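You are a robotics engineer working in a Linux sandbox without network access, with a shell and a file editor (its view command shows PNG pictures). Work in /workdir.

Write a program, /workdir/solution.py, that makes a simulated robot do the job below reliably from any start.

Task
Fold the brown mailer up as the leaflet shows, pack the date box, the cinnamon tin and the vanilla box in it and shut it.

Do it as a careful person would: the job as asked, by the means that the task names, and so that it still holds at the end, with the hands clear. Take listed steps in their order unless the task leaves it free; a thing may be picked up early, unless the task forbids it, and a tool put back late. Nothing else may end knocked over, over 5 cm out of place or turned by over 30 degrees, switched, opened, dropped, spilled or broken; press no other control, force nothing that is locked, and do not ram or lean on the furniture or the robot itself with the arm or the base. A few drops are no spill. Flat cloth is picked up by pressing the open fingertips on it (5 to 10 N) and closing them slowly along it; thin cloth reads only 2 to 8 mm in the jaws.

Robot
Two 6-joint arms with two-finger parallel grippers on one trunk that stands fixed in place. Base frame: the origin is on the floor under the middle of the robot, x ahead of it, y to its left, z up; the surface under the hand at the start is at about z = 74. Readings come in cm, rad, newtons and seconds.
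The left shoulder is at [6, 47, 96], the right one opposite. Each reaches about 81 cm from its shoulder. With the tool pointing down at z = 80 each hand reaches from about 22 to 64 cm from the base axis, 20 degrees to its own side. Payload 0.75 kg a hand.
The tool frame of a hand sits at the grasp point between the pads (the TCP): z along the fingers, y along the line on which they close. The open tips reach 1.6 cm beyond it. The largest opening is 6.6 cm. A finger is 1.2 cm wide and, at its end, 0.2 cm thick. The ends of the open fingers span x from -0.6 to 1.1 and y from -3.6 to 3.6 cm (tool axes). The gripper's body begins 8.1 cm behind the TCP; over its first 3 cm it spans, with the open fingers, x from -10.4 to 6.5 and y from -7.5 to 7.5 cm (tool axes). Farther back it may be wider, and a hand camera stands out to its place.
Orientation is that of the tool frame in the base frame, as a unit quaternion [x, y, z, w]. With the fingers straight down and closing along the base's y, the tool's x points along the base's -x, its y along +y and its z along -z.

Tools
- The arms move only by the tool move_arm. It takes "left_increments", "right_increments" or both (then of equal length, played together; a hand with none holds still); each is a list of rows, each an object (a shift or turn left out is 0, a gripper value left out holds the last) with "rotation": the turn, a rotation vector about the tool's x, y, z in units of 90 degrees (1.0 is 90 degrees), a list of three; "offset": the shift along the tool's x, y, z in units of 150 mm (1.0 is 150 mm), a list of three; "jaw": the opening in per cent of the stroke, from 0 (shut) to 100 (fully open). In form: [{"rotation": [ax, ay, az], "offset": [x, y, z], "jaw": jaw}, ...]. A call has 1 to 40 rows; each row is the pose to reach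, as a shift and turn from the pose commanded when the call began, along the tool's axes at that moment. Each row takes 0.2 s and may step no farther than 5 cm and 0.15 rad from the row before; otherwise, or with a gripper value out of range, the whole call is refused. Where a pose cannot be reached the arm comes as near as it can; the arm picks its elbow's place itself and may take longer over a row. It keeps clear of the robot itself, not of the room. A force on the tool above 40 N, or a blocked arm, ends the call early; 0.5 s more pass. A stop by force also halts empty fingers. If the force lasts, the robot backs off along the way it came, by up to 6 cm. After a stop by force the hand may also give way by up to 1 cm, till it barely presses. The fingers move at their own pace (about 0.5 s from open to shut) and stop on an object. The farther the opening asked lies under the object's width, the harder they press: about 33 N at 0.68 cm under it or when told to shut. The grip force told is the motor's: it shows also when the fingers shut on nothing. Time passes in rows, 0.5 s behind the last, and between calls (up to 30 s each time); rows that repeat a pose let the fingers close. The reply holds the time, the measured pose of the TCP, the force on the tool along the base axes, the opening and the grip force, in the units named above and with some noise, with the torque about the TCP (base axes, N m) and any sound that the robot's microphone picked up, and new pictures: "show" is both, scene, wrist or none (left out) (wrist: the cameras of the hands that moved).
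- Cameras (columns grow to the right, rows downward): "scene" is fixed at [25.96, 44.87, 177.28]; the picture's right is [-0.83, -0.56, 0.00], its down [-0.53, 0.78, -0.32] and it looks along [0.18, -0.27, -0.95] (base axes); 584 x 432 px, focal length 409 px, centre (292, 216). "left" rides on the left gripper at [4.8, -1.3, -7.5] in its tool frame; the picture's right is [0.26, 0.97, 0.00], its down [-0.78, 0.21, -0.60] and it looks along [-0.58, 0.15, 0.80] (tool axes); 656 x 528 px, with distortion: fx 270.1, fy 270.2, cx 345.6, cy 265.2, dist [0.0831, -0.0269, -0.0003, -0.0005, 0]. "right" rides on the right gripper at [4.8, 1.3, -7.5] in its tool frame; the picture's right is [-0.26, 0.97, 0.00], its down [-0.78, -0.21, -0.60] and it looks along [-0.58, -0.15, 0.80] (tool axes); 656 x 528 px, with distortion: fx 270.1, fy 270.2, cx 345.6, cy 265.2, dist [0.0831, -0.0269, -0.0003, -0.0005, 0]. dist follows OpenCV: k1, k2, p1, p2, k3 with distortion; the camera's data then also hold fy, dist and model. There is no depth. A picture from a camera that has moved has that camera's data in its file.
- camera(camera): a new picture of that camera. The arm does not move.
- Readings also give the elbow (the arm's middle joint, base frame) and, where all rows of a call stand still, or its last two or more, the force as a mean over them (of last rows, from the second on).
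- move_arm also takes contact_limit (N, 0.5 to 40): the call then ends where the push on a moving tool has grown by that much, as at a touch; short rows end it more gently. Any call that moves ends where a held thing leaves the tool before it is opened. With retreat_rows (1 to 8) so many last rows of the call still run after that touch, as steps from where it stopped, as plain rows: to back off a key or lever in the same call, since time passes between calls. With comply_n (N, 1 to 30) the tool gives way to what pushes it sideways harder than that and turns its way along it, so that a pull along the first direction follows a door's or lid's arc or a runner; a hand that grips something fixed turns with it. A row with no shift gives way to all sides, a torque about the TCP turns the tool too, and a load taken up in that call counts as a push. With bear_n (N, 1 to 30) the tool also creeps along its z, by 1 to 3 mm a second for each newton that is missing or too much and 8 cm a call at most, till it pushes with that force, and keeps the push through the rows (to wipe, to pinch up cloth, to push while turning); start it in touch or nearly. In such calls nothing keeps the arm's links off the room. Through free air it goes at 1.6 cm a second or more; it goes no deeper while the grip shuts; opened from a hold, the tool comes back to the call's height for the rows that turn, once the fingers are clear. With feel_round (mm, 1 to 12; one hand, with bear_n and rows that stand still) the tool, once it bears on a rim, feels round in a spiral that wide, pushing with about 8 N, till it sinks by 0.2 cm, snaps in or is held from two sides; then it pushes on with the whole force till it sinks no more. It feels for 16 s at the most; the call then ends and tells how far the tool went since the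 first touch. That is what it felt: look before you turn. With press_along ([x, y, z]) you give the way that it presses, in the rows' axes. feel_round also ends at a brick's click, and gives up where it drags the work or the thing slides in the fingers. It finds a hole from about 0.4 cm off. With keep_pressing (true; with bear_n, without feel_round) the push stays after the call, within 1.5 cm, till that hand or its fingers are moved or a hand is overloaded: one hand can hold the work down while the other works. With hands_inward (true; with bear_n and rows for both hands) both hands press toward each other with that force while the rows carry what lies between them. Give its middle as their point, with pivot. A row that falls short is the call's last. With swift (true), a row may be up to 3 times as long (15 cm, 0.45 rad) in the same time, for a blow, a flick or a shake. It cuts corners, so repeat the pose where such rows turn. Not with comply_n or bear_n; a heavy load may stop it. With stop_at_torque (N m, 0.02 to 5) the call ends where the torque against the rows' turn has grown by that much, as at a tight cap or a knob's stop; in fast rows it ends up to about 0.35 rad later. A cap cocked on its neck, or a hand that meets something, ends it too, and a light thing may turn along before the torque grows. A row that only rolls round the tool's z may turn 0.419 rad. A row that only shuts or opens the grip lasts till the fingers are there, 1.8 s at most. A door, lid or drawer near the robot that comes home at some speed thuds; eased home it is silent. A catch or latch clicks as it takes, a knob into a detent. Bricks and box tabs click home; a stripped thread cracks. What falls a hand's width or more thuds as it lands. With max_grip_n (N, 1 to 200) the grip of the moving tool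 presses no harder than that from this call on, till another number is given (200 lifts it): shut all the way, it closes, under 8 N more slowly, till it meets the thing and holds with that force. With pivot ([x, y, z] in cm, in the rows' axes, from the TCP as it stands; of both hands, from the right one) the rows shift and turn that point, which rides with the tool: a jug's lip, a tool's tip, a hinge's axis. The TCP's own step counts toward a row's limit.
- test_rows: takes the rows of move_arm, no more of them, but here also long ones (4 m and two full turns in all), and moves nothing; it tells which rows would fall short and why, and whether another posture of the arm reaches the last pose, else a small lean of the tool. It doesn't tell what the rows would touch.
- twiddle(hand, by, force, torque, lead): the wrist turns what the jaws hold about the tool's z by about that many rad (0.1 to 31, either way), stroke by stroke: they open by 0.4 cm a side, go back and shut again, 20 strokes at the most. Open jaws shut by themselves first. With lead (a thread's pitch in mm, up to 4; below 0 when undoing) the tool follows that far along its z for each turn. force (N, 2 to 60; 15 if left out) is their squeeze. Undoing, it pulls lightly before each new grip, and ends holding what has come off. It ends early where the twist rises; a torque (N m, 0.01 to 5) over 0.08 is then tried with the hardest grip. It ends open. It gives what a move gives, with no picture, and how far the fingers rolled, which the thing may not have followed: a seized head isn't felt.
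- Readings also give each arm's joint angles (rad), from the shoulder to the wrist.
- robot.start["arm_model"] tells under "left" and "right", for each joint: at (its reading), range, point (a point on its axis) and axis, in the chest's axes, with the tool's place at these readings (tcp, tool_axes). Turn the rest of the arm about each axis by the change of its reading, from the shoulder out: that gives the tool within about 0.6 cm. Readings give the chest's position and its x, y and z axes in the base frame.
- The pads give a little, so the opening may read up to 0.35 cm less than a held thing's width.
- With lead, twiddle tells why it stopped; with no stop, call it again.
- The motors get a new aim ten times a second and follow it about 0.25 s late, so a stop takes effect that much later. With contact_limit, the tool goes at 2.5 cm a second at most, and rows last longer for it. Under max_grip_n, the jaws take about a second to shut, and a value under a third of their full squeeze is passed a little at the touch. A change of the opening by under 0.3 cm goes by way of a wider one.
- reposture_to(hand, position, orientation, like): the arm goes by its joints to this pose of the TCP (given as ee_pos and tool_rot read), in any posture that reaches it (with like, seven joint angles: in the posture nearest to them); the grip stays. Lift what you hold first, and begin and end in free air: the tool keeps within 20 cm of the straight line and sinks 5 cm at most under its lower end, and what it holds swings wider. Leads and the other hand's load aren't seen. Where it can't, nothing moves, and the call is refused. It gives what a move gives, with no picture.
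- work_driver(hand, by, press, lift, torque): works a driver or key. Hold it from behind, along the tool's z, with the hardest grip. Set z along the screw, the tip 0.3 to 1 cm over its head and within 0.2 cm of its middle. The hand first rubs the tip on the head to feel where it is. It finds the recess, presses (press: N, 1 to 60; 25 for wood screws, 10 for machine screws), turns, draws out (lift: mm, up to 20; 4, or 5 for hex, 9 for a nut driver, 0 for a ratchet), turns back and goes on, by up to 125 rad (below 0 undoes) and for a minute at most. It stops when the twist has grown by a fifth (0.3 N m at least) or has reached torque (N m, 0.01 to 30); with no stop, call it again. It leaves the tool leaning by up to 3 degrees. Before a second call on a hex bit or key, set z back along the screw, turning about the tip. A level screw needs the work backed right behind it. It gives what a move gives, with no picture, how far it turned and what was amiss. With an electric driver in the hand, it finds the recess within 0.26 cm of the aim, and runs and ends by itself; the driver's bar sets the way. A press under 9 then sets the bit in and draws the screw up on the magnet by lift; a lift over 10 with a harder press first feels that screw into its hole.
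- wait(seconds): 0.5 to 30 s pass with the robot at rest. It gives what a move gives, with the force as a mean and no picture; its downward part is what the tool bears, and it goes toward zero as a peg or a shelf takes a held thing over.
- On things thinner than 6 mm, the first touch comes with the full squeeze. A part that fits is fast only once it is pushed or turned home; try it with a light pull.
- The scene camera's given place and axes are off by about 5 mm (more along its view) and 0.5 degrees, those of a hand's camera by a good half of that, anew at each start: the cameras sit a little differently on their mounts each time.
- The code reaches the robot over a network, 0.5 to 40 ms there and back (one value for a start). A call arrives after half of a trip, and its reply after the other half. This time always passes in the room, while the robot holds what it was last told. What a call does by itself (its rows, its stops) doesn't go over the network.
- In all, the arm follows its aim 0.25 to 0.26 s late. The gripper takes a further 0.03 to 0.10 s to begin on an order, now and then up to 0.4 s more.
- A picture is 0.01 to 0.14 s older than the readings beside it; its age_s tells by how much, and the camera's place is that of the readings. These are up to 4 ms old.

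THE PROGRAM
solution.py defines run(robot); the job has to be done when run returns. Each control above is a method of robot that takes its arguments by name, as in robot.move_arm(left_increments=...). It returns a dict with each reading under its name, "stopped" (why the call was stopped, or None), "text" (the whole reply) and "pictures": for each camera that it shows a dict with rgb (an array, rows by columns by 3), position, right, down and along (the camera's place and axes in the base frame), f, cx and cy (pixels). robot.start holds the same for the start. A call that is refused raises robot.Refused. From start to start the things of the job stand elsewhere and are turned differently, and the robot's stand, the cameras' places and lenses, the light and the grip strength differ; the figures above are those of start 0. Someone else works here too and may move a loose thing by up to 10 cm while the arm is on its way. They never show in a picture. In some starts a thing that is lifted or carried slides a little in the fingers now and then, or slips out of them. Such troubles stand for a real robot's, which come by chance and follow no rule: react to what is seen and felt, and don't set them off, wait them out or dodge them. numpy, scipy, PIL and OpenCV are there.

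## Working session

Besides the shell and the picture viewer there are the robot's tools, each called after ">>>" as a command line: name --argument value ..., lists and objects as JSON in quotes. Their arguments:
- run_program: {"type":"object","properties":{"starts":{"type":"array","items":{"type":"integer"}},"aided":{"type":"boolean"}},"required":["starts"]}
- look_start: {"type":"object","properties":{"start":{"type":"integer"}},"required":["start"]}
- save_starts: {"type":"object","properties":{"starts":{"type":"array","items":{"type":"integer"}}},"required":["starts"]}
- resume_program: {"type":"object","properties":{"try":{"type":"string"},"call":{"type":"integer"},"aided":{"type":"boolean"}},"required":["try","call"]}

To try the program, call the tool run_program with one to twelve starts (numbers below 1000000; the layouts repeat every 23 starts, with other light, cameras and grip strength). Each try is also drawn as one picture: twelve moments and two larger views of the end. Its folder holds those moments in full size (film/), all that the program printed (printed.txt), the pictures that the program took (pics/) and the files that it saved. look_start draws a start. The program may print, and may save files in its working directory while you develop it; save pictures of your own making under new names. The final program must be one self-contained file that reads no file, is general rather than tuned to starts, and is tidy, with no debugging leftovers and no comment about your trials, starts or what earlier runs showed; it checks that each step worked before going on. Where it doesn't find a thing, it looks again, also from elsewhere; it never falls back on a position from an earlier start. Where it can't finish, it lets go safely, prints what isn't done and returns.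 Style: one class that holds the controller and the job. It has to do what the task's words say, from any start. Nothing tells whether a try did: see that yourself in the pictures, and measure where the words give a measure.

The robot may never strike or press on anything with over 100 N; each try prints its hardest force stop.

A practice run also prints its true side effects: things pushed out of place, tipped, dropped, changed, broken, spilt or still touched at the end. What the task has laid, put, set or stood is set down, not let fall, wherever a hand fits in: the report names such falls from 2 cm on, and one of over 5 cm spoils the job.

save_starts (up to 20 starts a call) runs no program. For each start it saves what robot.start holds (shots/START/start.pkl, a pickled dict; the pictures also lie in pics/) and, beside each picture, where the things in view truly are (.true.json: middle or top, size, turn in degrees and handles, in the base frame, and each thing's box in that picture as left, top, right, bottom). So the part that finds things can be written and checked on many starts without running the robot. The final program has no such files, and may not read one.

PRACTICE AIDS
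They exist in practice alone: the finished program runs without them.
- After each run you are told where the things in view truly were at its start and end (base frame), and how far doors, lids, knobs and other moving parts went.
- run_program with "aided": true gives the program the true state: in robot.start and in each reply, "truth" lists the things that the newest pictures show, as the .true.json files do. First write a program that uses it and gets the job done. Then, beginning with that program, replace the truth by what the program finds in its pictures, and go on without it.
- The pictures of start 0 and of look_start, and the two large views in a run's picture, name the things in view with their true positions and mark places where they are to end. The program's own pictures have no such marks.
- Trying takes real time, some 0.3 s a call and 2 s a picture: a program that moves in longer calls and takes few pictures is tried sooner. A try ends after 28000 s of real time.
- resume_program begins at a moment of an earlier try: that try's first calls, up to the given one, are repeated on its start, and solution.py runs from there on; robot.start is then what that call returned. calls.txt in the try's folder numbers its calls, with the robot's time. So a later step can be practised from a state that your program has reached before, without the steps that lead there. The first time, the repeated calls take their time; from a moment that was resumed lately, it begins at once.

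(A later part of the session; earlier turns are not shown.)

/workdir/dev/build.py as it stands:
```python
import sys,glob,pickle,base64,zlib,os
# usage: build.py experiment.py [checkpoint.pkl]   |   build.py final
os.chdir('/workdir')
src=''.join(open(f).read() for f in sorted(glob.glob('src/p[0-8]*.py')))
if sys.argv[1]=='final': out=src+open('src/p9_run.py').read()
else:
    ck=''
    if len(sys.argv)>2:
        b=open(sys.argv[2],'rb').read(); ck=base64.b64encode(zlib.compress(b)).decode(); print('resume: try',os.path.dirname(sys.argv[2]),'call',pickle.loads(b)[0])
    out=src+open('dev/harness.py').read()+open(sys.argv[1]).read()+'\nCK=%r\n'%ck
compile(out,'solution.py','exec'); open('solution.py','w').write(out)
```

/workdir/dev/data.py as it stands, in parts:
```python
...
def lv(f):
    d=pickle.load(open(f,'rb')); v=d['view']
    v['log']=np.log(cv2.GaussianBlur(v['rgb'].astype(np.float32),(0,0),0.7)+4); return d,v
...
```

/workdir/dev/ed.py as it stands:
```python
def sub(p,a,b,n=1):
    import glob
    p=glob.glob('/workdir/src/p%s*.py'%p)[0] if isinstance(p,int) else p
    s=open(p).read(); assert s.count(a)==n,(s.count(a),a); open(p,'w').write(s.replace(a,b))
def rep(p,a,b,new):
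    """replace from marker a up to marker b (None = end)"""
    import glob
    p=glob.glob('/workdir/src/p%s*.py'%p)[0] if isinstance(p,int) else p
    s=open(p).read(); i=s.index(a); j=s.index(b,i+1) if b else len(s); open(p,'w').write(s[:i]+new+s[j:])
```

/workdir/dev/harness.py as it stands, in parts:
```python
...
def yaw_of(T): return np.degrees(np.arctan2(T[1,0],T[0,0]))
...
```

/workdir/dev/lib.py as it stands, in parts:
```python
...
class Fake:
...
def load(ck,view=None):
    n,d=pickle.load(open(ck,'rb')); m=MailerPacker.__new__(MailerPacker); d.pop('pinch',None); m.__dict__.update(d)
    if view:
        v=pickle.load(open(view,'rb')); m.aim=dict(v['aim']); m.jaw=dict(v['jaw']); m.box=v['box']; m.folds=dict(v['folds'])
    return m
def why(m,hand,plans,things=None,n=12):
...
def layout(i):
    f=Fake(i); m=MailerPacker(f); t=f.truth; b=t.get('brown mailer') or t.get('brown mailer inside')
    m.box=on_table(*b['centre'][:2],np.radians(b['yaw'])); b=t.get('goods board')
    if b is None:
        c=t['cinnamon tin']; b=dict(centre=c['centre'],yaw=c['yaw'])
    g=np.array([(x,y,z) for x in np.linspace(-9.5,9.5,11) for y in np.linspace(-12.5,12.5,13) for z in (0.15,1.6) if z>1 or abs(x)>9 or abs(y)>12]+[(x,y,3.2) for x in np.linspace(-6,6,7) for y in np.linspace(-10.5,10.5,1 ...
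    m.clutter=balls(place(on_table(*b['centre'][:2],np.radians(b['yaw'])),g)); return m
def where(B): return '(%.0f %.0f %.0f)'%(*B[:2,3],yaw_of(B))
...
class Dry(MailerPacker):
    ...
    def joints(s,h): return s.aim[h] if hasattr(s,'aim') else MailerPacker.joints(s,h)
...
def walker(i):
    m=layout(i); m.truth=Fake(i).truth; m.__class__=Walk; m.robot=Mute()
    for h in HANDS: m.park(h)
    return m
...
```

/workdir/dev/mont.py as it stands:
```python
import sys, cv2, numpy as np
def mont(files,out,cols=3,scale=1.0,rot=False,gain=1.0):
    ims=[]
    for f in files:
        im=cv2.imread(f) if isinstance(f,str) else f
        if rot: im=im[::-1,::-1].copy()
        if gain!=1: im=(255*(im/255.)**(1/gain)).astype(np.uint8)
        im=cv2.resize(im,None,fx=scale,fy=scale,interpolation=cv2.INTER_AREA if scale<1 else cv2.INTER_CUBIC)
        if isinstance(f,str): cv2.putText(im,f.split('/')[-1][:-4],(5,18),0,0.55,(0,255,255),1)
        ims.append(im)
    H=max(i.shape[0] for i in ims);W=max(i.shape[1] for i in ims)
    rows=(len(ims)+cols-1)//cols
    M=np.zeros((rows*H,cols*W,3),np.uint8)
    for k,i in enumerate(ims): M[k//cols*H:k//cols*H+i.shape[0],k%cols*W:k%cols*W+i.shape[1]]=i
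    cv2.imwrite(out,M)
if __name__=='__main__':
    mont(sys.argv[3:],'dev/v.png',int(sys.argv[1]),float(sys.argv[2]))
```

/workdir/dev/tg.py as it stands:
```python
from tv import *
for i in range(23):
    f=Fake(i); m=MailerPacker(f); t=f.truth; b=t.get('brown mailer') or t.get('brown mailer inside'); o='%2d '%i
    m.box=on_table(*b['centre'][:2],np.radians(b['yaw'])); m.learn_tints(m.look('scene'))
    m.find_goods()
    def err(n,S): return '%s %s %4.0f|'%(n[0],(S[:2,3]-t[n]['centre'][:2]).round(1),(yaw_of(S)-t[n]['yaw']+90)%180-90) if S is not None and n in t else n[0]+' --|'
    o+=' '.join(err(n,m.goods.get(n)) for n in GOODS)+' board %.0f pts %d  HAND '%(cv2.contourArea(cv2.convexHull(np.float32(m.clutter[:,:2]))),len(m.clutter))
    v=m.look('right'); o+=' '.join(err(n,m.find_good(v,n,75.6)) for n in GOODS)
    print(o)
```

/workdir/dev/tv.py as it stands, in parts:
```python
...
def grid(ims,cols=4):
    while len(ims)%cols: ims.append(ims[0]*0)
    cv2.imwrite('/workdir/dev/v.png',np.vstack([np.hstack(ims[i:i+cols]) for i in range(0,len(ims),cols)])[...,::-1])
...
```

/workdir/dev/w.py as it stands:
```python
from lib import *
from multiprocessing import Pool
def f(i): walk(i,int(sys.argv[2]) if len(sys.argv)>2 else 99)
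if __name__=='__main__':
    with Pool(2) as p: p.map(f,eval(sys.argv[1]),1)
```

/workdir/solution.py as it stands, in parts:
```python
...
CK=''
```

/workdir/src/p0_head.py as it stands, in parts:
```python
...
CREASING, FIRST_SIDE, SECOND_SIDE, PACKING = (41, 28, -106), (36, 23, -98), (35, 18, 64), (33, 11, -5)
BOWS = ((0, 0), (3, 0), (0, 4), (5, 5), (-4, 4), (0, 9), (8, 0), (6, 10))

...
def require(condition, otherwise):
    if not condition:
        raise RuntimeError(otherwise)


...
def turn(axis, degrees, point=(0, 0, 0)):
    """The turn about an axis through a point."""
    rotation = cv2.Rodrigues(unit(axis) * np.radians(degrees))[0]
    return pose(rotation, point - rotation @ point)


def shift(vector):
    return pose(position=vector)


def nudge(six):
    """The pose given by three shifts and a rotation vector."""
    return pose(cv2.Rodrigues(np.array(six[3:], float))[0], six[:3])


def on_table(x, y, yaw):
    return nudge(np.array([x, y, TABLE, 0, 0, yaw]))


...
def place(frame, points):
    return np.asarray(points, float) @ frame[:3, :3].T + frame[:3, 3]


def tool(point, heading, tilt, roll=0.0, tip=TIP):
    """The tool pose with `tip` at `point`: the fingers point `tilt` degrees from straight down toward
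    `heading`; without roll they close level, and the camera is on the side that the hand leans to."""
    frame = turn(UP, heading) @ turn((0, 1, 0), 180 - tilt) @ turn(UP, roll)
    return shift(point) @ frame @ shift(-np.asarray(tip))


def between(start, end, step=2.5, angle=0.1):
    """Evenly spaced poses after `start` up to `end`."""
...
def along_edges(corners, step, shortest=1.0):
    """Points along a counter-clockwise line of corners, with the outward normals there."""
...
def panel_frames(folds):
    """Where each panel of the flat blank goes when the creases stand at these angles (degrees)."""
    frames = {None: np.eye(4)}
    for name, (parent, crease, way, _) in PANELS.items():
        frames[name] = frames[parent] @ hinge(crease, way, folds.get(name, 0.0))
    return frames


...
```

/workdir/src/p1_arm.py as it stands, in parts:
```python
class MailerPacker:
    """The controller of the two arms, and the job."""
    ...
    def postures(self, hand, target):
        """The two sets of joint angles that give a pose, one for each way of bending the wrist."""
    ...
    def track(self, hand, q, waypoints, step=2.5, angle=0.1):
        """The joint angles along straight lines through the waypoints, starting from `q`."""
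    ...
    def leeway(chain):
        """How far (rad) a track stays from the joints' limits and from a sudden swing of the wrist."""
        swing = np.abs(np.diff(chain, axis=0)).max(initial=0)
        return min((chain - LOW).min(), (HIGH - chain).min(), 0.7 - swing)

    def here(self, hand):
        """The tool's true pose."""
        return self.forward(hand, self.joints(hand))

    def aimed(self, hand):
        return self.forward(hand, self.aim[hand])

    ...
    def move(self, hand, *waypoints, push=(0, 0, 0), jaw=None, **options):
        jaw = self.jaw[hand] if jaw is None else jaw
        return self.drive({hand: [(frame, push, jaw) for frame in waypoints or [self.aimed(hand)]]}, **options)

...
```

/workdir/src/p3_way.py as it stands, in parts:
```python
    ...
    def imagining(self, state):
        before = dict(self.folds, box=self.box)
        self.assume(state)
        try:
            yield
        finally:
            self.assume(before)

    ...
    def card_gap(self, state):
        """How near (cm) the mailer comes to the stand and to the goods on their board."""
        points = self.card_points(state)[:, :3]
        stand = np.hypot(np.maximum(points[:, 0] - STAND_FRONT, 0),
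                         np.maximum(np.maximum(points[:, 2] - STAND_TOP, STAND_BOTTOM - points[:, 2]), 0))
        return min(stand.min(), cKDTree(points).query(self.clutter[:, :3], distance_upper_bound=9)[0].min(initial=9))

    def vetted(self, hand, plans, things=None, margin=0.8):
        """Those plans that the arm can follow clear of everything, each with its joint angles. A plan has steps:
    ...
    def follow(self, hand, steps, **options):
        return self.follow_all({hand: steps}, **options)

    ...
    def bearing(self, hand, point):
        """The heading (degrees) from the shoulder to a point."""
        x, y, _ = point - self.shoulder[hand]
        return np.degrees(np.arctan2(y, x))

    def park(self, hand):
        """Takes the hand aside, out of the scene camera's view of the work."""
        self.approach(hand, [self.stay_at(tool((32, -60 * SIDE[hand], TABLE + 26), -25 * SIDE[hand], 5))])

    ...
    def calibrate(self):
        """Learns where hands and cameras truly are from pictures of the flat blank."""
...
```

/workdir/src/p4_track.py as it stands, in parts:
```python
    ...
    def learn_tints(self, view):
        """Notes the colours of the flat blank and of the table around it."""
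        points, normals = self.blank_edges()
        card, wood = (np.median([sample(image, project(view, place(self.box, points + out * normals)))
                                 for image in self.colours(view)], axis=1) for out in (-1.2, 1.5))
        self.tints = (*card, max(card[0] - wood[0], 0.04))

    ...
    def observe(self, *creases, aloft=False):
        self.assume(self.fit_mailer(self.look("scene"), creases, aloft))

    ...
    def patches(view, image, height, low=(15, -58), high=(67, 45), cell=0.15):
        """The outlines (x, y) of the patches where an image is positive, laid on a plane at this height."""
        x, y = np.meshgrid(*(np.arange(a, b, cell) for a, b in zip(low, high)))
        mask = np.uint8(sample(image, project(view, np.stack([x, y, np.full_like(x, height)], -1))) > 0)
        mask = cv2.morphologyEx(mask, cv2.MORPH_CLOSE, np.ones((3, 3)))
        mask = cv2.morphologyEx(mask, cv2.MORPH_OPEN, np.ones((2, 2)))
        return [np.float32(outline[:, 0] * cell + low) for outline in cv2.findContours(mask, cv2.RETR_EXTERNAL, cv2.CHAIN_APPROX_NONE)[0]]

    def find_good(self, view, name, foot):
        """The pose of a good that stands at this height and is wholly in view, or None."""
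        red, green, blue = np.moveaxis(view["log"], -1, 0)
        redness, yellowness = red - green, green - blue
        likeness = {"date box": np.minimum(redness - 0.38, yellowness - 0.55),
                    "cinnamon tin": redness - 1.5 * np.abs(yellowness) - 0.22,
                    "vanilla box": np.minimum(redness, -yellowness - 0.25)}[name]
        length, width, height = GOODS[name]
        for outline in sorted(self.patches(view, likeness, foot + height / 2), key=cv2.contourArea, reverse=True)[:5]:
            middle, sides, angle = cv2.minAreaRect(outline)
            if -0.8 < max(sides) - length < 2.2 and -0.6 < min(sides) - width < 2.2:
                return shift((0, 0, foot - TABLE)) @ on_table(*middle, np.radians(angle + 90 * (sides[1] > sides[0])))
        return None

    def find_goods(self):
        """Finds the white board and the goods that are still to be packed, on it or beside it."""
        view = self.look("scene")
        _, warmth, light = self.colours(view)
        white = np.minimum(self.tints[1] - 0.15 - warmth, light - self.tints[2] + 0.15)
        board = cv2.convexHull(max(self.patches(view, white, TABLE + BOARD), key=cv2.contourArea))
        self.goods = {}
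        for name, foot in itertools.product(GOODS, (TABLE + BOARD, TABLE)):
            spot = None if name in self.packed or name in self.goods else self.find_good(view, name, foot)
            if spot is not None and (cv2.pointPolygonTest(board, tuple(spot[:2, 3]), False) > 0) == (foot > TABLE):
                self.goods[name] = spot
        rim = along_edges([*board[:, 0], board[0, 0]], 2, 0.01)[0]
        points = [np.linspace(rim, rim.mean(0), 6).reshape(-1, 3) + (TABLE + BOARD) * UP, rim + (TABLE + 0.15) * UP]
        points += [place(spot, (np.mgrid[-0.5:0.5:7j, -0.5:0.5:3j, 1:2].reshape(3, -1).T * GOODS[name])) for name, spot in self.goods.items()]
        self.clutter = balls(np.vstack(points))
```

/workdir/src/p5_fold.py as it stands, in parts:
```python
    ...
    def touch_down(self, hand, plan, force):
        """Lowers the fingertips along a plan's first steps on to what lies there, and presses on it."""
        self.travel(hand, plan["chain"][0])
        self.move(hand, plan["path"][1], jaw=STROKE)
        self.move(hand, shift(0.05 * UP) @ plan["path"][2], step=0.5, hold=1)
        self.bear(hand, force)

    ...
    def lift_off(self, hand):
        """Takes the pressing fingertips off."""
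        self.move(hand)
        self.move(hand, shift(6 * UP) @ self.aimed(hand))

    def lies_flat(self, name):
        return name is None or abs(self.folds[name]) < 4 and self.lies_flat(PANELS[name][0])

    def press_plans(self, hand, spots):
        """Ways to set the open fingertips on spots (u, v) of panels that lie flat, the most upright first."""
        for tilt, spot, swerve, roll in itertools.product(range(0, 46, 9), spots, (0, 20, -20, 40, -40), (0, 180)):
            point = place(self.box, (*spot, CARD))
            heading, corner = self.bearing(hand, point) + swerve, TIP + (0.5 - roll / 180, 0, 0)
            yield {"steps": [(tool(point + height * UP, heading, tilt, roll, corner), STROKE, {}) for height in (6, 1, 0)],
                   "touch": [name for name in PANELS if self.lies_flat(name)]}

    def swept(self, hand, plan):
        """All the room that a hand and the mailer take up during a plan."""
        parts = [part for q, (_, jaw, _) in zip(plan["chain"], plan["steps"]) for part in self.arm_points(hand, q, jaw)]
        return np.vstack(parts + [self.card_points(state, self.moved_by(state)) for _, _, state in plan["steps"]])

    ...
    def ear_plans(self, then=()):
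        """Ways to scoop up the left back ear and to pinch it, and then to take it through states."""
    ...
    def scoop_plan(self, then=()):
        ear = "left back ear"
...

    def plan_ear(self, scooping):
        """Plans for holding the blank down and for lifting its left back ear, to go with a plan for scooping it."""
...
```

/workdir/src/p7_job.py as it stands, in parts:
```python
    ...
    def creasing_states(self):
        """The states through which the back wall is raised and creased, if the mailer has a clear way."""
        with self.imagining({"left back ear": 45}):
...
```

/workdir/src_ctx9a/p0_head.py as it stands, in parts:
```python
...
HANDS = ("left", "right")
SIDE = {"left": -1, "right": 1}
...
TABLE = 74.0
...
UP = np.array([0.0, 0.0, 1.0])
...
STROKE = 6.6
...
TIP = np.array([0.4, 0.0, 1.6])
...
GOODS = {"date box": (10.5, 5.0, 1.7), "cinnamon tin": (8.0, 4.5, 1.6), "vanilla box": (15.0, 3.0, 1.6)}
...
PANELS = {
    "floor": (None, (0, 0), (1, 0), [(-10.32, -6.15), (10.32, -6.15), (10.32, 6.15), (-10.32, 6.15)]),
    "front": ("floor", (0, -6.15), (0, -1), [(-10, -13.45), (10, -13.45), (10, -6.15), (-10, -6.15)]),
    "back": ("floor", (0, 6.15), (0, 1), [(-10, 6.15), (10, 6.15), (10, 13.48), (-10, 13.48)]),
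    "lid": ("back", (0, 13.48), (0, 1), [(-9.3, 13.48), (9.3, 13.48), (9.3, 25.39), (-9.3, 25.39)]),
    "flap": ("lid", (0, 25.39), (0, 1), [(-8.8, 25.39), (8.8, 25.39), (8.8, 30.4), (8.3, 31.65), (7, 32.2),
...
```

View /workdir/dev/v.png

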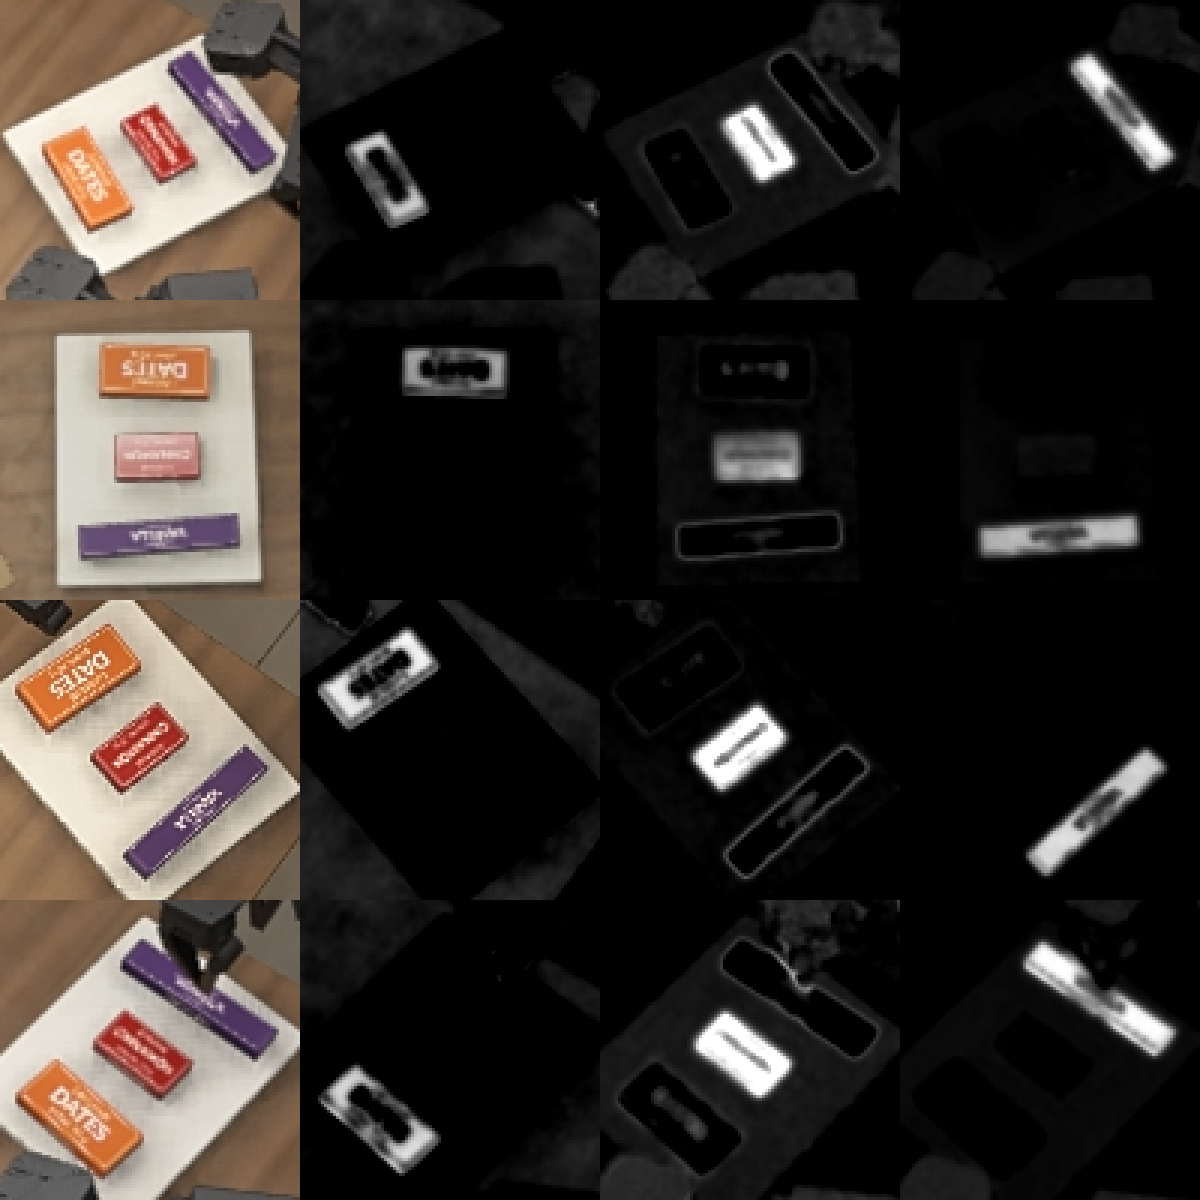

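```bash
cd /workdir/dev && python3 - <<'E'
from ed import *
rep(4,'        likeness = {"date box"','    def find_goods','''        likeness = {"date box": redness - 0.28 - np.maximum(np.abs(redness - yellowness) - 0.15, 0),
                    "cinnamon tin": redness - 0.1 - 1.5 * np.abs(yellowness - 0.03),
                    "vanilla box": np.minimum(redness + 0.05, -yellowness - 0.1)}[name]
        length, width, height = GOODS[name]
        for least in (0, 0.05, 0.1, 0.16):
            for outline in sorted(self.patches(view, likeness - least, foot + height / 2), key=cv2.contourArea)[:-9:-1]:
                middle, sides, angle = cv2.minAreaRect(outline)
                if (-0.8 < max(sides) - length < 2 and -0.6 < min(sides) - width < 2
                        and cv2.contourArea(cv2.convexHull(outline)) > 0.85 * np.prod(sides)):
                    return shift((foot - TABLE) * UP) @ on_table(*middle, np.radians(angle + 90 * (sides[1] > sides[0])))
        return None

''')
E
OMP_NUM_THREADS=1 python3 tg.py; python3 - <<'E'
import sys; sys.path.insert(0,'/workdir/dev')
from tv import *
for st,c in (('0',51),('1',55),('2',51),('9',47)):
    d,v=lv(f'/workdir/runs/057_start{st}/v{c:03d}.pkl'); k=pickle.load(open(f'/workdir/runs/057_start{st}/ck_s0.pkl','rb'))[1]
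    m=MailerPacker.__new__(MailerPacker); m.box=d['box']; m.learn_tints(v); m.packed=[]; m.look=lambda c:v; m.find_goods(); t=d['truth']
    print(st,[(n[0],(S[:2,3]-place(k['fix'],t[n]['centre'])[:2]).round(2),round((yaw_of(S)-yaw_of(k['fix'])-t[n]['yaw']+90)%180-90,1)) for n,S in m.goods.items()],k['fix'][:3,3],yaw_of(k['fix']))
E
```

```text
 0 d [ 0.1 -0.5]    1| c [ 0.1 -0.7]   -0| v --| board 468 pts 399  HAND d [-1.1 -1. ]    2| c [-1.  -0.9]    3| v [-1.1 -0.6]    4|
 1 d [ 0.3 -1.2]    0| c [ 0.2 -1.3]   -0| v [ 0.2 -1.3]   -1| board 476 pts 469  HAND d [-0.2 -0.6]   -4| c [-0.7 -0.2]   -4| v --|
 2 d --| c --| v [ 1.  -0.4]    0| board 455 pts 399  HAND d --| c [ 2.9 -1.5]    1| v --|
 3 d [-0.4 -0. ]   -1| c [-0.4 -0. ]    0| v --| board 383 pts 392  HAND d --| c [-0.7 -0.3]   -1| v [-0.4 -0.4]   -1|
 4 d [ 1.1 -1.1]   -0| c [ 1.2 -1. ]    0| v [ 1.2 -1. ]   -0| board 477 pts 434  HAND d [-0.2  0.1]    1| c [-0.4  0.3]    1| v [-0.8  0.2]    1|
 5 d [-0.3 -0.4]   -0| c [-0.3 -0.3]   -1| v [-0.3 -0.2]    1| board 487 pts 441  HAND d --| c --| v --|
 6 d [0.8 1.1]   -0| c [0.9 1.1]   -1| v --| board 471 pts 392  HAND d [1.  0.4]    0| c [1.  0.5]   -1| v [0.8 0.5]   -0|
 7 d [0.6 1. ]   -0| c [0.7 1.1]    0| v --| board 362 pts 371  HAND d [ 1.  -0.2]   -1| c [ 0.7 -0.2]   -2| v [ 0.7 -0.2]   -2|
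 8 d [0.1 0.7]    0| c [0.1 0.7]    0| v --| board 445 pts 420  HAND d [-1.5 -0.4]   -3| c [-2.  -0.9]   -4| v [-2.7 -1.3]   -3|
 9 d --| c --| v [ 0.6 -0.4]   -0| board 422 pts 343  HAND d [0.6 1.2]    3| c [0.3 1.1]    2| v [-0.1  1. ]    3|
10 d [-0. -0.]   -0| c [0.1 0. ]   -1| v --| board 348 pts 350  HAND d --| c [ 2.6 -0.9]   -0| v [ 1.9 -1. ]   -1|
11 d --| c --| v [-0.7  0.1]    0| board 235 pts 329  HAND d [ 0.8 -1. ]    1| c [ 1. -1.]    2| v --|
12 d [-1.2  1.2]   -0| c [-1.1  1.2]    1| v [-1.   1.2]   -0| board 476 pts 483  HAND d [-0.7  0.6]   -0| c [-0.5  0.6]    0| v [-0.3  0.5]   -1|
13 d [1.6 0.5]   -0| c [1.5 0.6]   -0| v [1.4 0.5]    0| board 484 pts 476  HAND d [0.1 0.5]    1| c --| v --|
14 d [0.7 0.9]    1| c [0.9 0.8]    1| v [0.9 0.8]    1| board 478 pts 448  HAND d [ 2.3 -0.1]    3| c [ 2.7 -0.6]    2| v [ 3.2 -1. ]    0|
15 d [0.  0.7]   -1| c [0.2 0.6]   -1| v [0.2 0.4]    0| board 430 pts 413  HAND d [-0.9 -0.1]   -2| c [-0.7 -0.1]   -1| v [-0.3 -0. ]   -2|
16 d [-0.2  0.5]    1| c [0.  0.6]    0| v --| board 447 pts 399  HAND d [ 1.  -2.6]    1| c [ 0.9 -2.2]    0| v [ 0.9 -2.2]    0|
17 d --| c --| v [0.2 1.6]   -0| board 427 pts 399  HAND d [-2.1  1.4]   -2| c [-1.6  1.2]   -2| v [-1.3  1.4]   -2|
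18 d [ 1.  -0.3]   -0| c --| v --| board 405 pts 329  HAND d [1.2 0. ]    0| c [ 1.4 -0.2]    0| v [ 1.5 -0.3]   -0|
19 d [ 0.4 -0.7]    0| c --| v --| board 439 pts 364  HAND d [0.9 0.3]    1| c [1.  0.2]    1| v [1.2 0.2]   -0|
20 d --| c --| v [0.1 0.9]   -0| board 408 pts 350  HAND d [0.7 1.3]    3| c [1.  1.5]    2| v --|
21 d [-0.2  0. ]    0| c --| v --| board 431 pts 427  HAND d [-0.3 -0.8]   -1| c [-0.5 -1. ]   -1| v [-0.5 -1.2]   -1|
22 d [ 0.8 -0.4]    1| c [ 0.7 -0.4]   -0| v [ 0.7 -0.6]   -0| board 472 pts 441  HAND d [-0.5 -0.8]    1| c [-0.6 -0.5]    0| v [-0.6 -0.7]   -0|
0 [('d', array([0.13, 0.07]), np.float64(0.0)), ('c', array([ 0.1 , -0.04]), np.float64(0.0)), ('v', array([ 0.08, -0.06]), np.float64(-0.3))] [ 0.22 -0.13  0.01] 0.4197195126276667
1 [('d', array([0.15, 0.02]), np.float64(-0.2)), ('c', array([0.07, 0.05]), np.float64(-0.1)), ('v', array([0.07, 0.03]), np.float64(-0.6))] [-0.35 -0.06  0.01] 0.4943724361178837
2 [('d', array([0.31, 0.13]), np.float64(0.4)), ('c', array([0.28, 0.08]), np.float64(0.0)), ('v', array([0.34, 0.08]), np.float64(0.1))] [-0.09 -0.13  0.01] 0.5128649451595748
9 [('d', array([0.27, 0.17]), np.float64(0.7)), ('c', array([0.3 , 0.17]), np.float64(-0.0)), ('v', array([0.24, 0.1 ]), np.float64(-0.0))] [-0.53 -0.05  0.01] 0.017424117528330667
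```

```bash
cd /workdir/dev && python3 - <<'E'
from ed import *
sub(4,'''        board = cv2.convexHull(max(self.patches(view, white, TABLE + BOARD), key=cv2.contourArea))
''','''        patches = self.patches(view, white, TABLE + BOARD)
        require(patches, "the goods' board is not to be seen")
        board = cv2.boxPoints(cv2.minAreaRect(max(patches, key=cv2.contourArea)))
''')
sub(4,'along_edges([*board[:, 0], board[0, 0]], 2, 0.01)[0]','np.vstack([np.c_[board, np.zeros(4)], along_edges([*board, board[0]], 2)[0]])')
E
time OMP_NUM_THREADS=1 python3 w.py "[1,2]"; nproc; ps aux --sort=-%cpu | head -5 | cut -c1-150
```

```text
 2 (40 23 -66) | (41 28 -106) 1s | (36 23 -98) 1s | (35 18 64) 2s | 3 0s | (33 11 -5) 1s | 5 0s | 6 0s | 7 0s | 8 2s
 1 (35 20 -80) | (41 28 -106) 1s | (36 23 -98) 2s | (35 18 64) 2s | 3 0s | (33 11 -5) 1s | 5 0s | 6 0s | 7 0s | 8 1s
2
USER       PID %CPU %MEM    VSZ   RSS TTY      STAT START   TIME COMMAND
agent     8403 25.0  0.1   7112  4208 ?        R    00:33   0:00 ps aux --sort=-%cpu
root      8058  0.3  0.0      0     0 ?        I    00:22   0:02 [kdamond.0]
root         1  0.3  0.3  68312 13620 ?        S<Ll Dec21   1:38 /process_api --firecracker-init --addr 0.0.0.0:2024 --max-ws-buffer-size 32768 --bloc
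real	0m10.213s
user	0m18.282s
sys	0m0.207s
```

```bash
cd /workdir/dev && cat > t16.py <<'E'
from lib import *
for i in range(23):
    m=layout(i); t=Fake(i).truth; o='%2d '%i
    for n in GOODS:
        if n not in t: o+='   ??   |'; continue
        S=shift((0,0,1.6))@on_table(*t[n]['centre'][:2],np.radians(t[n]['yaw'])); r=np.linalg.norm(S[:2,3]-(6,-47)); rel=(t[n]['yaw']-m.bearing('right',S[:3,3])+90)%180-90
        def ok(tilt,sw,ahead=0,roll=180,lean=0):
            return max(m.leeway(m.track('right',q,[shift(h*UP)@T for h in (8.5,0)],99,9)[1:]) for fl in (0,180) for T in [S@turn(UP,fl+sw)@turn((1,0,0),lean)@tool((ahead,0,0.55),0,tilt,roll)] for q in m.postures('right',shift(8.5*UP)@T))>0.03
        L=GOODS[n][0]
        a=any(ok(tl,0,ah) for tl,ah in (((25,0.9),(25,0),(30,0.9),(20,0)) if L<11 else ((0,0),(12,0),(24,0))))
        b=[tl for tl in (0,12,24,36,48) if any(ok(tl,0,ah,ro) for ah in (0,-2.5) for ro in (0,180))]
        c=[le for le in (6,12,18) if any(ok(tl,0,ah,ro,s*le) for s in (1,-1) for tl in (0,24,40) for ah in (0,-2.5) for ro in (0,180))]
        o+='r%.0f rel%4.0f %s |'%(r,rel,'ok' if a else 'NO any%s lean%s'%(b,c))
    print(o)
E
OMP_NUM_THREADS=1 python3 t16.py
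```

```text
 0 r52 rel -40 ok |r48 rel -28 ok |r45 rel -16 ok |
 1 r56 rel -65 ok |r49 rel -56 ok |r43 rel -47 ok |
 2 r41 rel  64 ok |r49 rel  72 ok |r57 rel  77 ok |
 3 r40 rel -22 ok |r44 rel -30 ok |r48 rel -35 ok |
 4 r37 rel -85 ok |r46 rel -83 ok |r53 rel -81 ok |
 5 r64 rel  48 ok |r57 rel  46 ok |r52 rel  43 ok |
 6 r52 rel  54 ok |r45 rel  53 ok |r39 rel  49 ok |
 7 r56 rel -65 ok |r48 rel -57 ok |r42 rel -48 ok |
 8 r43 rel  21 ok |r47 rel  34 ok |r52 rel  45 ok |
 9 r39 rel -45 ok |r45 rel -50 ok |r51 rel -52 ok |
10 r48 rel  27 ok |r44 rel  21 ok |r42 rel  14 ok |
11 r44 rel  13 ok |r47 rel  26 ok |r51 rel  37 ok |
12 r50 rel  34 ok |r45 rel  28 ok |r42 rel  23 ok |
13 r41 rel  61 ok |r34 rel  58 ok |r27 rel  53 ok |
14 r50 rel -48 ok |r44 rel -37 ok |r40 rel -25 ok |
15 r37 rel -38 ok |r42 rel -45 ok |r48 rel -49 ok |
16 r40 rel -90 ok |r48 rel -86 ok |r56 rel -84 ok |
17 r44 rel  -6 ok |r45 rel -14 ok |r48 rel -20 ok |
18 r54 rel -42 ok |r49 rel -31 ok |r45 rel -20 ok |
19 r56 rel -54 ok |r49 rel -45 ok |r44 rel -34 ok |
20 r48 rel -53 ok |r41 rel -42 ok |r37 rel -30 ok |
21 r52 rel -76 ok |r44 rel -69 ok |r37 rel -62 ok |
22 r43 rel -82 ok |r52 rel -80 ok |r59 rel -78 ok |
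```

```bash
cd /workdir/dev && python3 - <<'E'
from tv import *
ims=[]
for f in sorted(glob.glob('/workdir/runs/0[45]*/v*.pkl')):
    d=pickle.load(open(f,'rb'))
    if d['view']['camera']=='right' and f.split('/')[-2][:3] in ('049','050','052'):
        d,v=lv(f); r,g,b=np.moveaxis(v['log'],-1,0); a=r-g-0.28-np.maximum(abs(r-g-(g-b))-0.15,0)
        im=np.vstack([v['rgb'],np.repeat(np.clip(128+300*a,0,255).astype(np.uint8)[...,None],3,2)]); im=cv2.resize(im,None,fx=0.5,fy=0.5); cv2.putText(im,f[14:-4],(4,16),0,0.5,(255,255,0),1); ims.append(im)
grid(ims[:5],5)
E
```

```text
(no output)
```

View /workdir/dev/v.png

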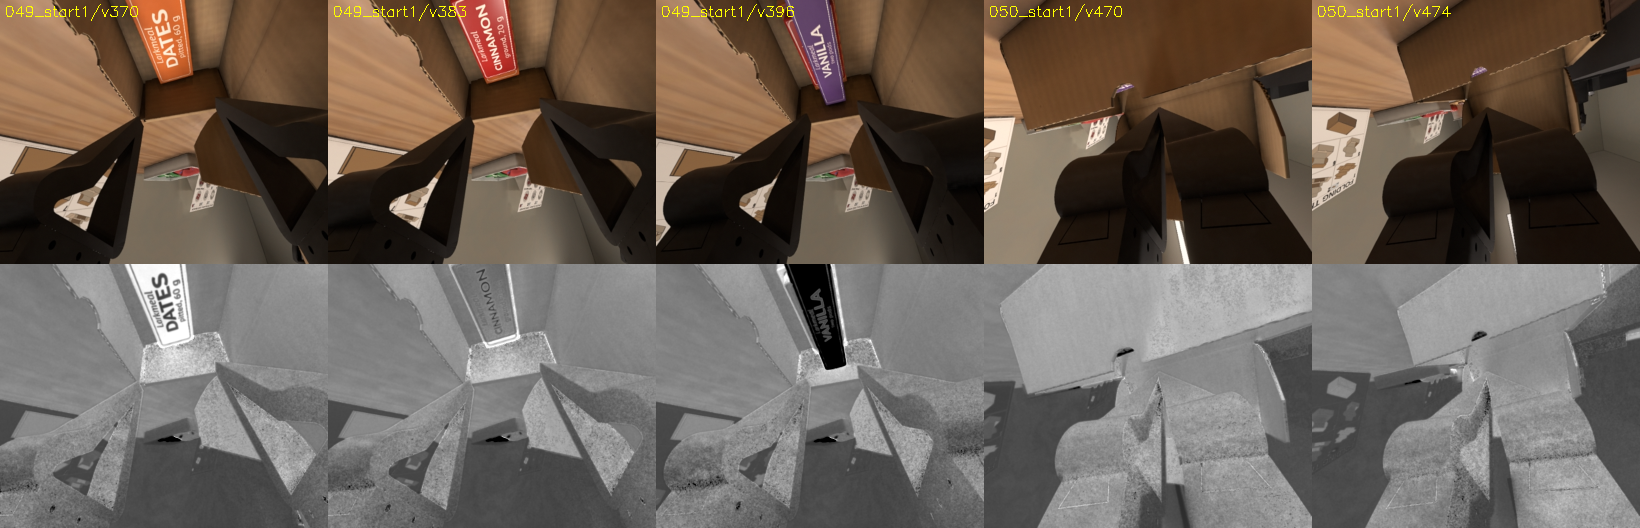

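```bash
cd /workdir/dev && cat > t17.py <<'E'
from lib import *
from multiprocessing import Pool
print([where(layout(i).box) for i in range(23)])
def f(a):
    i,yaw=a; m=walker(i); o='layout %d yaw %d  (x=28..52 across; y=40..0 down)\n'%(i,yaw)
    for y in range(40,-1,-8):
        for x in range(28,53,4):
            m.box=on_table(x,y,np.radians(yaw))
            if m.card_gap({})<0.8: o+=' '; continue
            try: s=m.scoop_plan(m.creasing_states())
            except RuntimeError: o+='w'; continue
            o+='s' if not s else '#' if m.plan_ear(s) else 'p'
        o+='|'
    return o
if __name__=='__main__':
    with Pool(2) as p:
        for o in p.map(f,[(21,6),(21,-10),(21,-25),(15,round(yaw_of(layout(15).box))),(16,round(yaw_of(layout(16).box)))],1): print(o)
E
time OMP_NUM_THREADS=1 python3 t17.py
```

```text
['(35 30 -91)', '(35 20 -80)', '(40 23 -66)', '(28 23 -86)', '(31 14 -74)', '(36 29 -66)', '(40 24 -69)', '(27 32 -93)', '(32 18 -90)', '(38 32 -92)', '(44 27 -57)', '(32 25 -60)', '(34 25 -87)', '(38 11 -59)', '(34 20 -79)', '(44 28 -32)', '(34 32 -114)', '(38 22 -66)', '(34 29 -57)', '(38 29 -90)', '(41 30 -54)', '(50 31 6)', '(33 22 -86)']
layout 21 yaw 6  (x=28..52 across; y=40..0 down)
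sssssss|sssssss|sssssss|sssssss|       |       |
layout 21 yaw -10  (x=28..52 across; y=40..0 down)
ssssspp|ssssspp|sssssss|sssssss|       |       |
layout 21 yaw -25  (x=28..52 across; y=40..0 down)
ssspppp|ssspppp|sss##pp|  ss###|      s|       |
layout 15 yaw -32  (x=28..52 across; y=40..0 down)
ssspppp|ssspppp|sss##pp|sss####|      #|       |
layout 16 yaw -114  (x=28..52 across; y=40..0 down)
pssssss|##sssss| #ss   |       |       |       |
real	1m35.196s
user	2m53.143s
sys	0m0.730s
```

```bash
cd /workdir/dev && cat > t18.py <<'E'
from lib import *
from multiprocessing import Pool
def f(a):
    i,yaw=a; m=walker(i); o='layout %d yaw %d  (x=32..56 across; y=32..8 down)\n'%(i,yaw)
    for y in range(32,7,-6):
        for x in range(32,57,4):
            m.box=on_table(x,y,np.radians(yaw))
            if m.card_gap({})<0.8: o+=' '; continue
            s=m.scoop_plan()
            o+='s' if not s else '#' if m.plan_ear(s) else 'p'
        o+='|'
    return o
if __name__=='__main__':
    with Pool(2) as p:
        for o in p.map(f,[(21,6),(21,-10)],1): print(o)
    m=walker(21); print(layout(21).clutter.mean(0)); m.box=on_table(48,18,np.radians(6)); m.folds['left back ear']=17
    why(m,'left',m.ear_plans(),m.clutter,4)
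E
time OMP_NUM_THREADS=1 python3 t18.py; cd ..; python3 - <<'E'
import cv2,numpy as np
cv2.imwrite('dev/v.png',np.hstack([cv2.imread(f'shots/{i}/pics/000_scene.png') for i in (21,15,16)]))
E
```

```text
layout 21 yaw 6  (x=32..56 across; y=32..8 down)
sssssss|sssssss|sssssss|sss  ss|       |
layout 21 yaw -10  (x=32..56 across; y=32..8 down)
ssssppp|ssssspp|ssssssp| sssss#|      #|
[ 38.7  -16.4   75.83   0.  ]
  lee -0.42 step 4 joint 3 swing 1.12
  lee -0.42 step 0 joint 2 swing 1.12
  lee -0.19 step 4 joint 3 swing 0.89
  lee -0.19 step 0 joint 2 swing 0.89
real	0m36.113s
user	0m38.796s
sys	0m0.231s
```

View /workdir/dev/v.png

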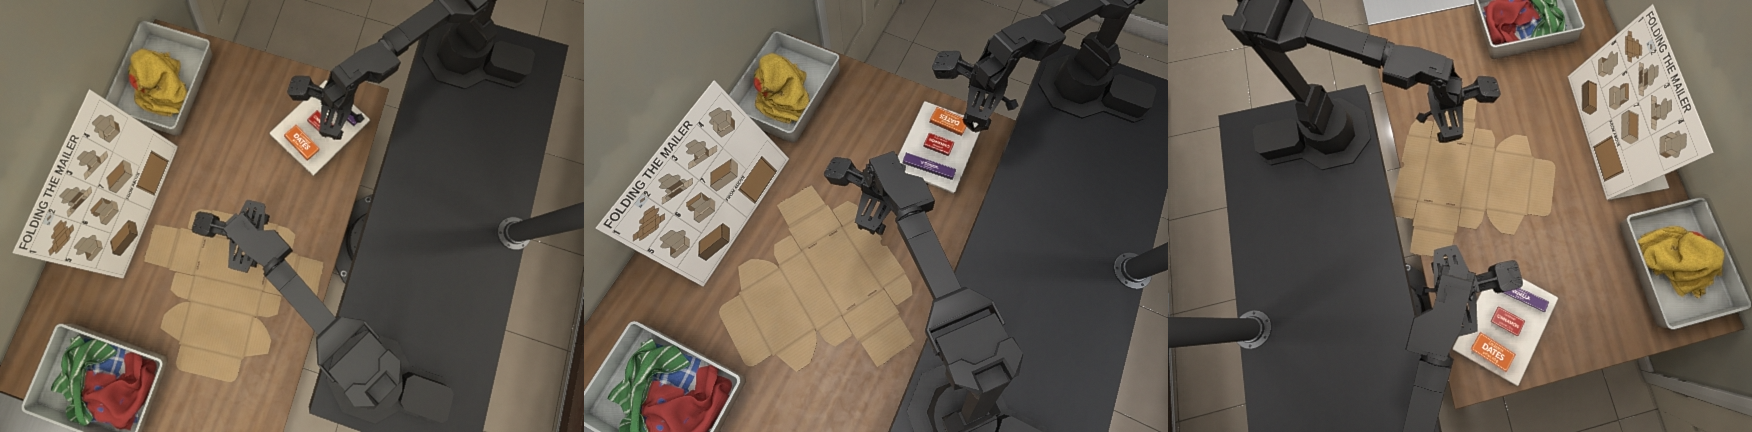

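```bash
cd /workdir/dev && python3 - <<'E'
from ed import *
sub(5,'''    def swept(self, hand, plan):''','''    def drag_plans(self, goal):
        """Ways to slide the mailer to a pose with the left fingertips pressed on it. It turns the better the longer
        their way is."""
        boxes = between(self.box, goal, 3, 0.15)
        spots = [spot for name, spot in PRESS_SPOTS.items() if self.lies_flat(name)]
        spots.sort(key=lambda spot: -np.linalg.norm(place(goal, (*spot, 0)) - place(self.box, (*spot, 0))))
        for spot in spots:
            for plan in self.press_plans("left", [spot], (36, 27, 45, 18, 9)):
                grip = np.linalg.inv(self.box) @ plan["steps"][-1][0]
                yield dict(plan, steps=plan["steps"] + [(box @ grip, STROKE, {"box": box}) for box in boxes])

    def drag(self, plan):
        self.move("left", jaw=STROKE)
        self.touch_down("left", plan, 10)
        down = self.push["left"]
        self.follow("left", [(frame, jaw, dict(state, push=down)) for frame, jaw, state in plan["steps"][3:]], step=0.8, hold=2)
        self.lift_off("left")
        self.park("left")

    def swept(self, hand, plan):''')
sub(5,'def press_plans(self, hand, spots):','def press_plans(self, hand, spots, tilts=(0, 9, 18, 27, 36, 45)):')
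sub(5,'itertools.product(range(0, 46, 9), spots,','itertools.product(tilts, spots,')
sub(0,'''BOWS = (''','''PRESS_SPOTS = {"right outer": (14, 0), "left outer": (-14, 0), "right inner": (21, 0), "left inner": (-21, 0),
               "floor": (0, -2), "front": (0, -9), "lid": (0, 20)}
BOWS = (''')
E
cat > harness.py <<'E'


# ======== development harness (not part of the final program) ========
import sys, pickle, base64, zlib, time, traceback
np.set_printoptions(precision=1, suppress=True, linewidth=200)
def short(n): return n.replace('brown mailer ','').replace('right ','R').replace('left ','L').replace(' wall','').replace('wall ','').replace('lid wing','wing').replace('tuck ','').replace(' ','')
def yaw_of(T): return np.degrees(np.arctan2(T[1,0],T[0,0]))
def where(B): return '(%.1f %.1f %.0f)'%(*B[:2,3],yaw_of(B))
LOG=[]
NAMES={'front wall':'front','back wall':'back','lid':'lid','tuck flap':'flap',**{f'{d} {a}':f'{d} {b}' for d in HANDS for a,b in (('front ear','front ear'),('back ear','back ear'),('outer wall','outer'),('wall top','top'),('inner wall','inner'),('lid wing','wing'))}}
MID={'floor':(0,0),'front':(0,-9.78),'back':(0,9.82),'lid':(0,19.45),'flap':(0,28.8),**{f'{d} {a}':(SIDE[d]*u,v) for d in HANDS for a,u,v in (('outer',14,0),('top',17.98,0),('inner',21.91,0),('front ear',12.76,-9.68),('back ear',12.76,9.68),('wing',11.9,19.48))}}
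def log(*a):
    with open('log.txt','a') as f: print(*a,file=f)
class Spy:
    def __init__(s,robot,n=0): s.r=robot; s.n=n; s.start=robot.start; s.Refused=robot.Refused; s.truth={}; s.new={}; s.sounds=[]
    def __getattr__(s,name):
        if name.startswith('__'): raise AttributeError(name)
        def f(**kw):
            r=getattr(s.r,name)(**kw); s.n+=1
            if r.get('truth'): s.new={t['name']:t for t in r['truth']}; s.truth.update(s.new)
            if r.get('stopped'): log('   [%d] STOPPED'%s.n,r['stopped'])
            for l in r['text'].split('\n'):
                if 'sound' in l.lower() or 'heard' in l or 'click' in l or 'thud' in l or 'out of reach' in l: log('   [%d]'%s.n,l[:150])
            return r
        return f
class Dev(MailerPacker):
    def play(s,orders,options):
        r=MailerPacker.play(s,orders,options)
        if not r:
            for h in orders: LOG.append((s.robot.n,h,s.sent[h],s.joints(h)-s.zero[h],np.r_[s.reply[h+'_wrist_force'],s.reply[h+'_wrist_torque']],s.way[h].copy(),s.push[h].copy(),s.aim[h]-s.zero[h],s.reply[h+'_width']))
        return r
    def note(s,h,tag,tip=TIP): s.rep(h,tag,tip)
    def true_state(s):
        T={('floor' if n=='brown mailer' else NAMES.get(n[13:])):t for n,t in s.robot.new.items() if n.startswith('brown mailer')}; T.pop(None,None)
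        if len(T)<3: return None
        folds=dict(s.folds,**{n:t['now'] for n,t in T.items() if 'now' in t}); F=panel_frames(folds)
        def known(n): return n in ('floor',None) or (n in T and known(PANELS[n][0]))
        ns=[n for n in T]; W=np.array([1 if known(n) else 0.15 for n in ns])[:,None]
        P=np.array([place(F[n],(*MID[n],0.15)) for n in ns]); Q=np.array([T[n]['centre'] for n in ns])+(0,0,0.04)
        B0=np.linalg.inv(s.fix)@s.box if hasattr(s,'fix') else s.box
        x=least_squares(lambda x:np.r_[(W*(place(B0@nudge(x),P)-Q)).ravel(),0.01*x[:3],0.1*x[3:]],np.zeros(6)).x
        return B0@nudge(x),folds
    def look(s,camera):
        v=MailerPacker.look(s,camera); s._tag=sys._getframe(2).f_code.co_name
        if s.box is not None: s.keep(v,s._tag)
        return v
    def fit_mailer(s,view,creases=(),aloft=False):
        s._ask=(creases,aloft); s.keep(view,s._tag); s._ask=None; B0,F0=s.box,dict(s.folds)
        st=MailerPacker.fit_mailer(s,view,creases,aloft); D=np.linalg.inv(B0)@st['box']
        def off(D): return '%s %s'%(D[:3,3].round(1)+0,np.degrees(Rotation.from_matrix(D[:3,:3]).as_rotvec()).round()+0)
        o='   [%d] %s %s moved %s '%(s.robot.n,s._tag,where(st['box']),off(D))+' '.join('%s=%.0f'%(short(n),st[n]) for n in PANELS if n in creases or abs(st[n]-F0[n])>4)
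        with s.imagining(st):
            t=s.true_state()
            if t:
                if not hasattr(s,'fix'): s.fix=s.box@np.linalg.inv(t[0])
                D=np.linalg.inv(s.fix@t[0])@s.box; e=' '.join('%s %.0f not %.0f'%(short(n),t[1][n],st[n]) for n in PANELS if abs(t[1][n]-st[n])>4.5 and n not in s.locked)
                if e or np.abs(D[:2,3]).max()>0.25 or np.abs(D[:3,:3]-np.eye(3)).max()>0.03: o+='  ERR %s %s'%(off(D),e)
        log(o); return st
    def ck(s,name):
        d={k:v for k,v in s.__dict__.items() if k not in ('robot','sightings','reply') and not k.startswith('_')}
        d['reply']={k:v for k,v in s.reply.items() if k not in ('pictures','arm_model','truth')}
        pickle.dump((s.robot.n,d),open('ck_%s.pkl'%name,'wb')); log('== ck',name,'call',s.robot.n,'t=%.0f'%s.reply['clock'])
    def keep(s,v,tag=''):
        pickle.dump(dict(view={k:x for k,x in v.items() if k!='log'},box=s.box,folds=dict(s.folds),truth=dict(s.robot.truth),new=list(s.robot.new),aim={h:s.joints(h) for h in HANDS},jaw=dict(s.jaw),tag=tag,ask=getattr(s,'_ask',None),held=dict(s.held),fix=getattr(s,'fix',None),zero=dict(s.zero),mount=dict(s.mount),locked=list(s.locked),tints=getattr(s,'tints',None),clutter=s.clutter,goods=dict(s.goods),packed=list(s.packed)),open('v%03d.pkl'%s.robot.n,'wb'))
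    def rep(s,h,tag='',tip=TIP):
        B=np.linalg.inv(s.box); a=place(B@s.here(h),tip); b=place(B@s.aimed(h),tip)
        log('   [%d]'%s.robot.n,tag,h[0],'tip',a,'err',a-b,'F',B[:3,:3]@np.array(s.reply[h+'_wrist_force']),'w',s.reply[h+'_width'])
def run(robot):
    if CK:
        n,d=pickle.loads(zlib.decompress(base64.b64decode(CK))); m=Dev.__new__(Dev); m.__dict__.update(d); m.robot=Spy(robot,n)
    else: m=Dev(Spy(robot))
    try: experiment(m)
    except Exception: print(''.join(traceback.format_exc().splitlines(True)[-7:]))
    pickle.dump(LOG,open('log.pkl','wb'))
E
cat > e31.py <<'E'
def experiment(m):
    for h in HANDS: m.park(h)
    log('calibrated',m.calibrate()); m.observe(); m.find_goods(); m.done=0; m.ck('s0')
    for g in ((44,20,-35),(40,28,-50),(44,20,-60)):
        plan=next(m.vetted('left',m.drag_plans(on_table(g[0],g[1],np.radians(g[2])))),None)
        if not plan: print('no plan',g); continue
        B=m.box; T=np.linalg.inv(B)@plan['path'][2]; m.drag(plan); m.observe()
        print(where(B),'->',g,'got',where(m.box),'spot',place(T,TIP),'z',T[:3,2])
E
cd .. && python3 dev/build.py dev/e31.py
```

```text
(no output)
```

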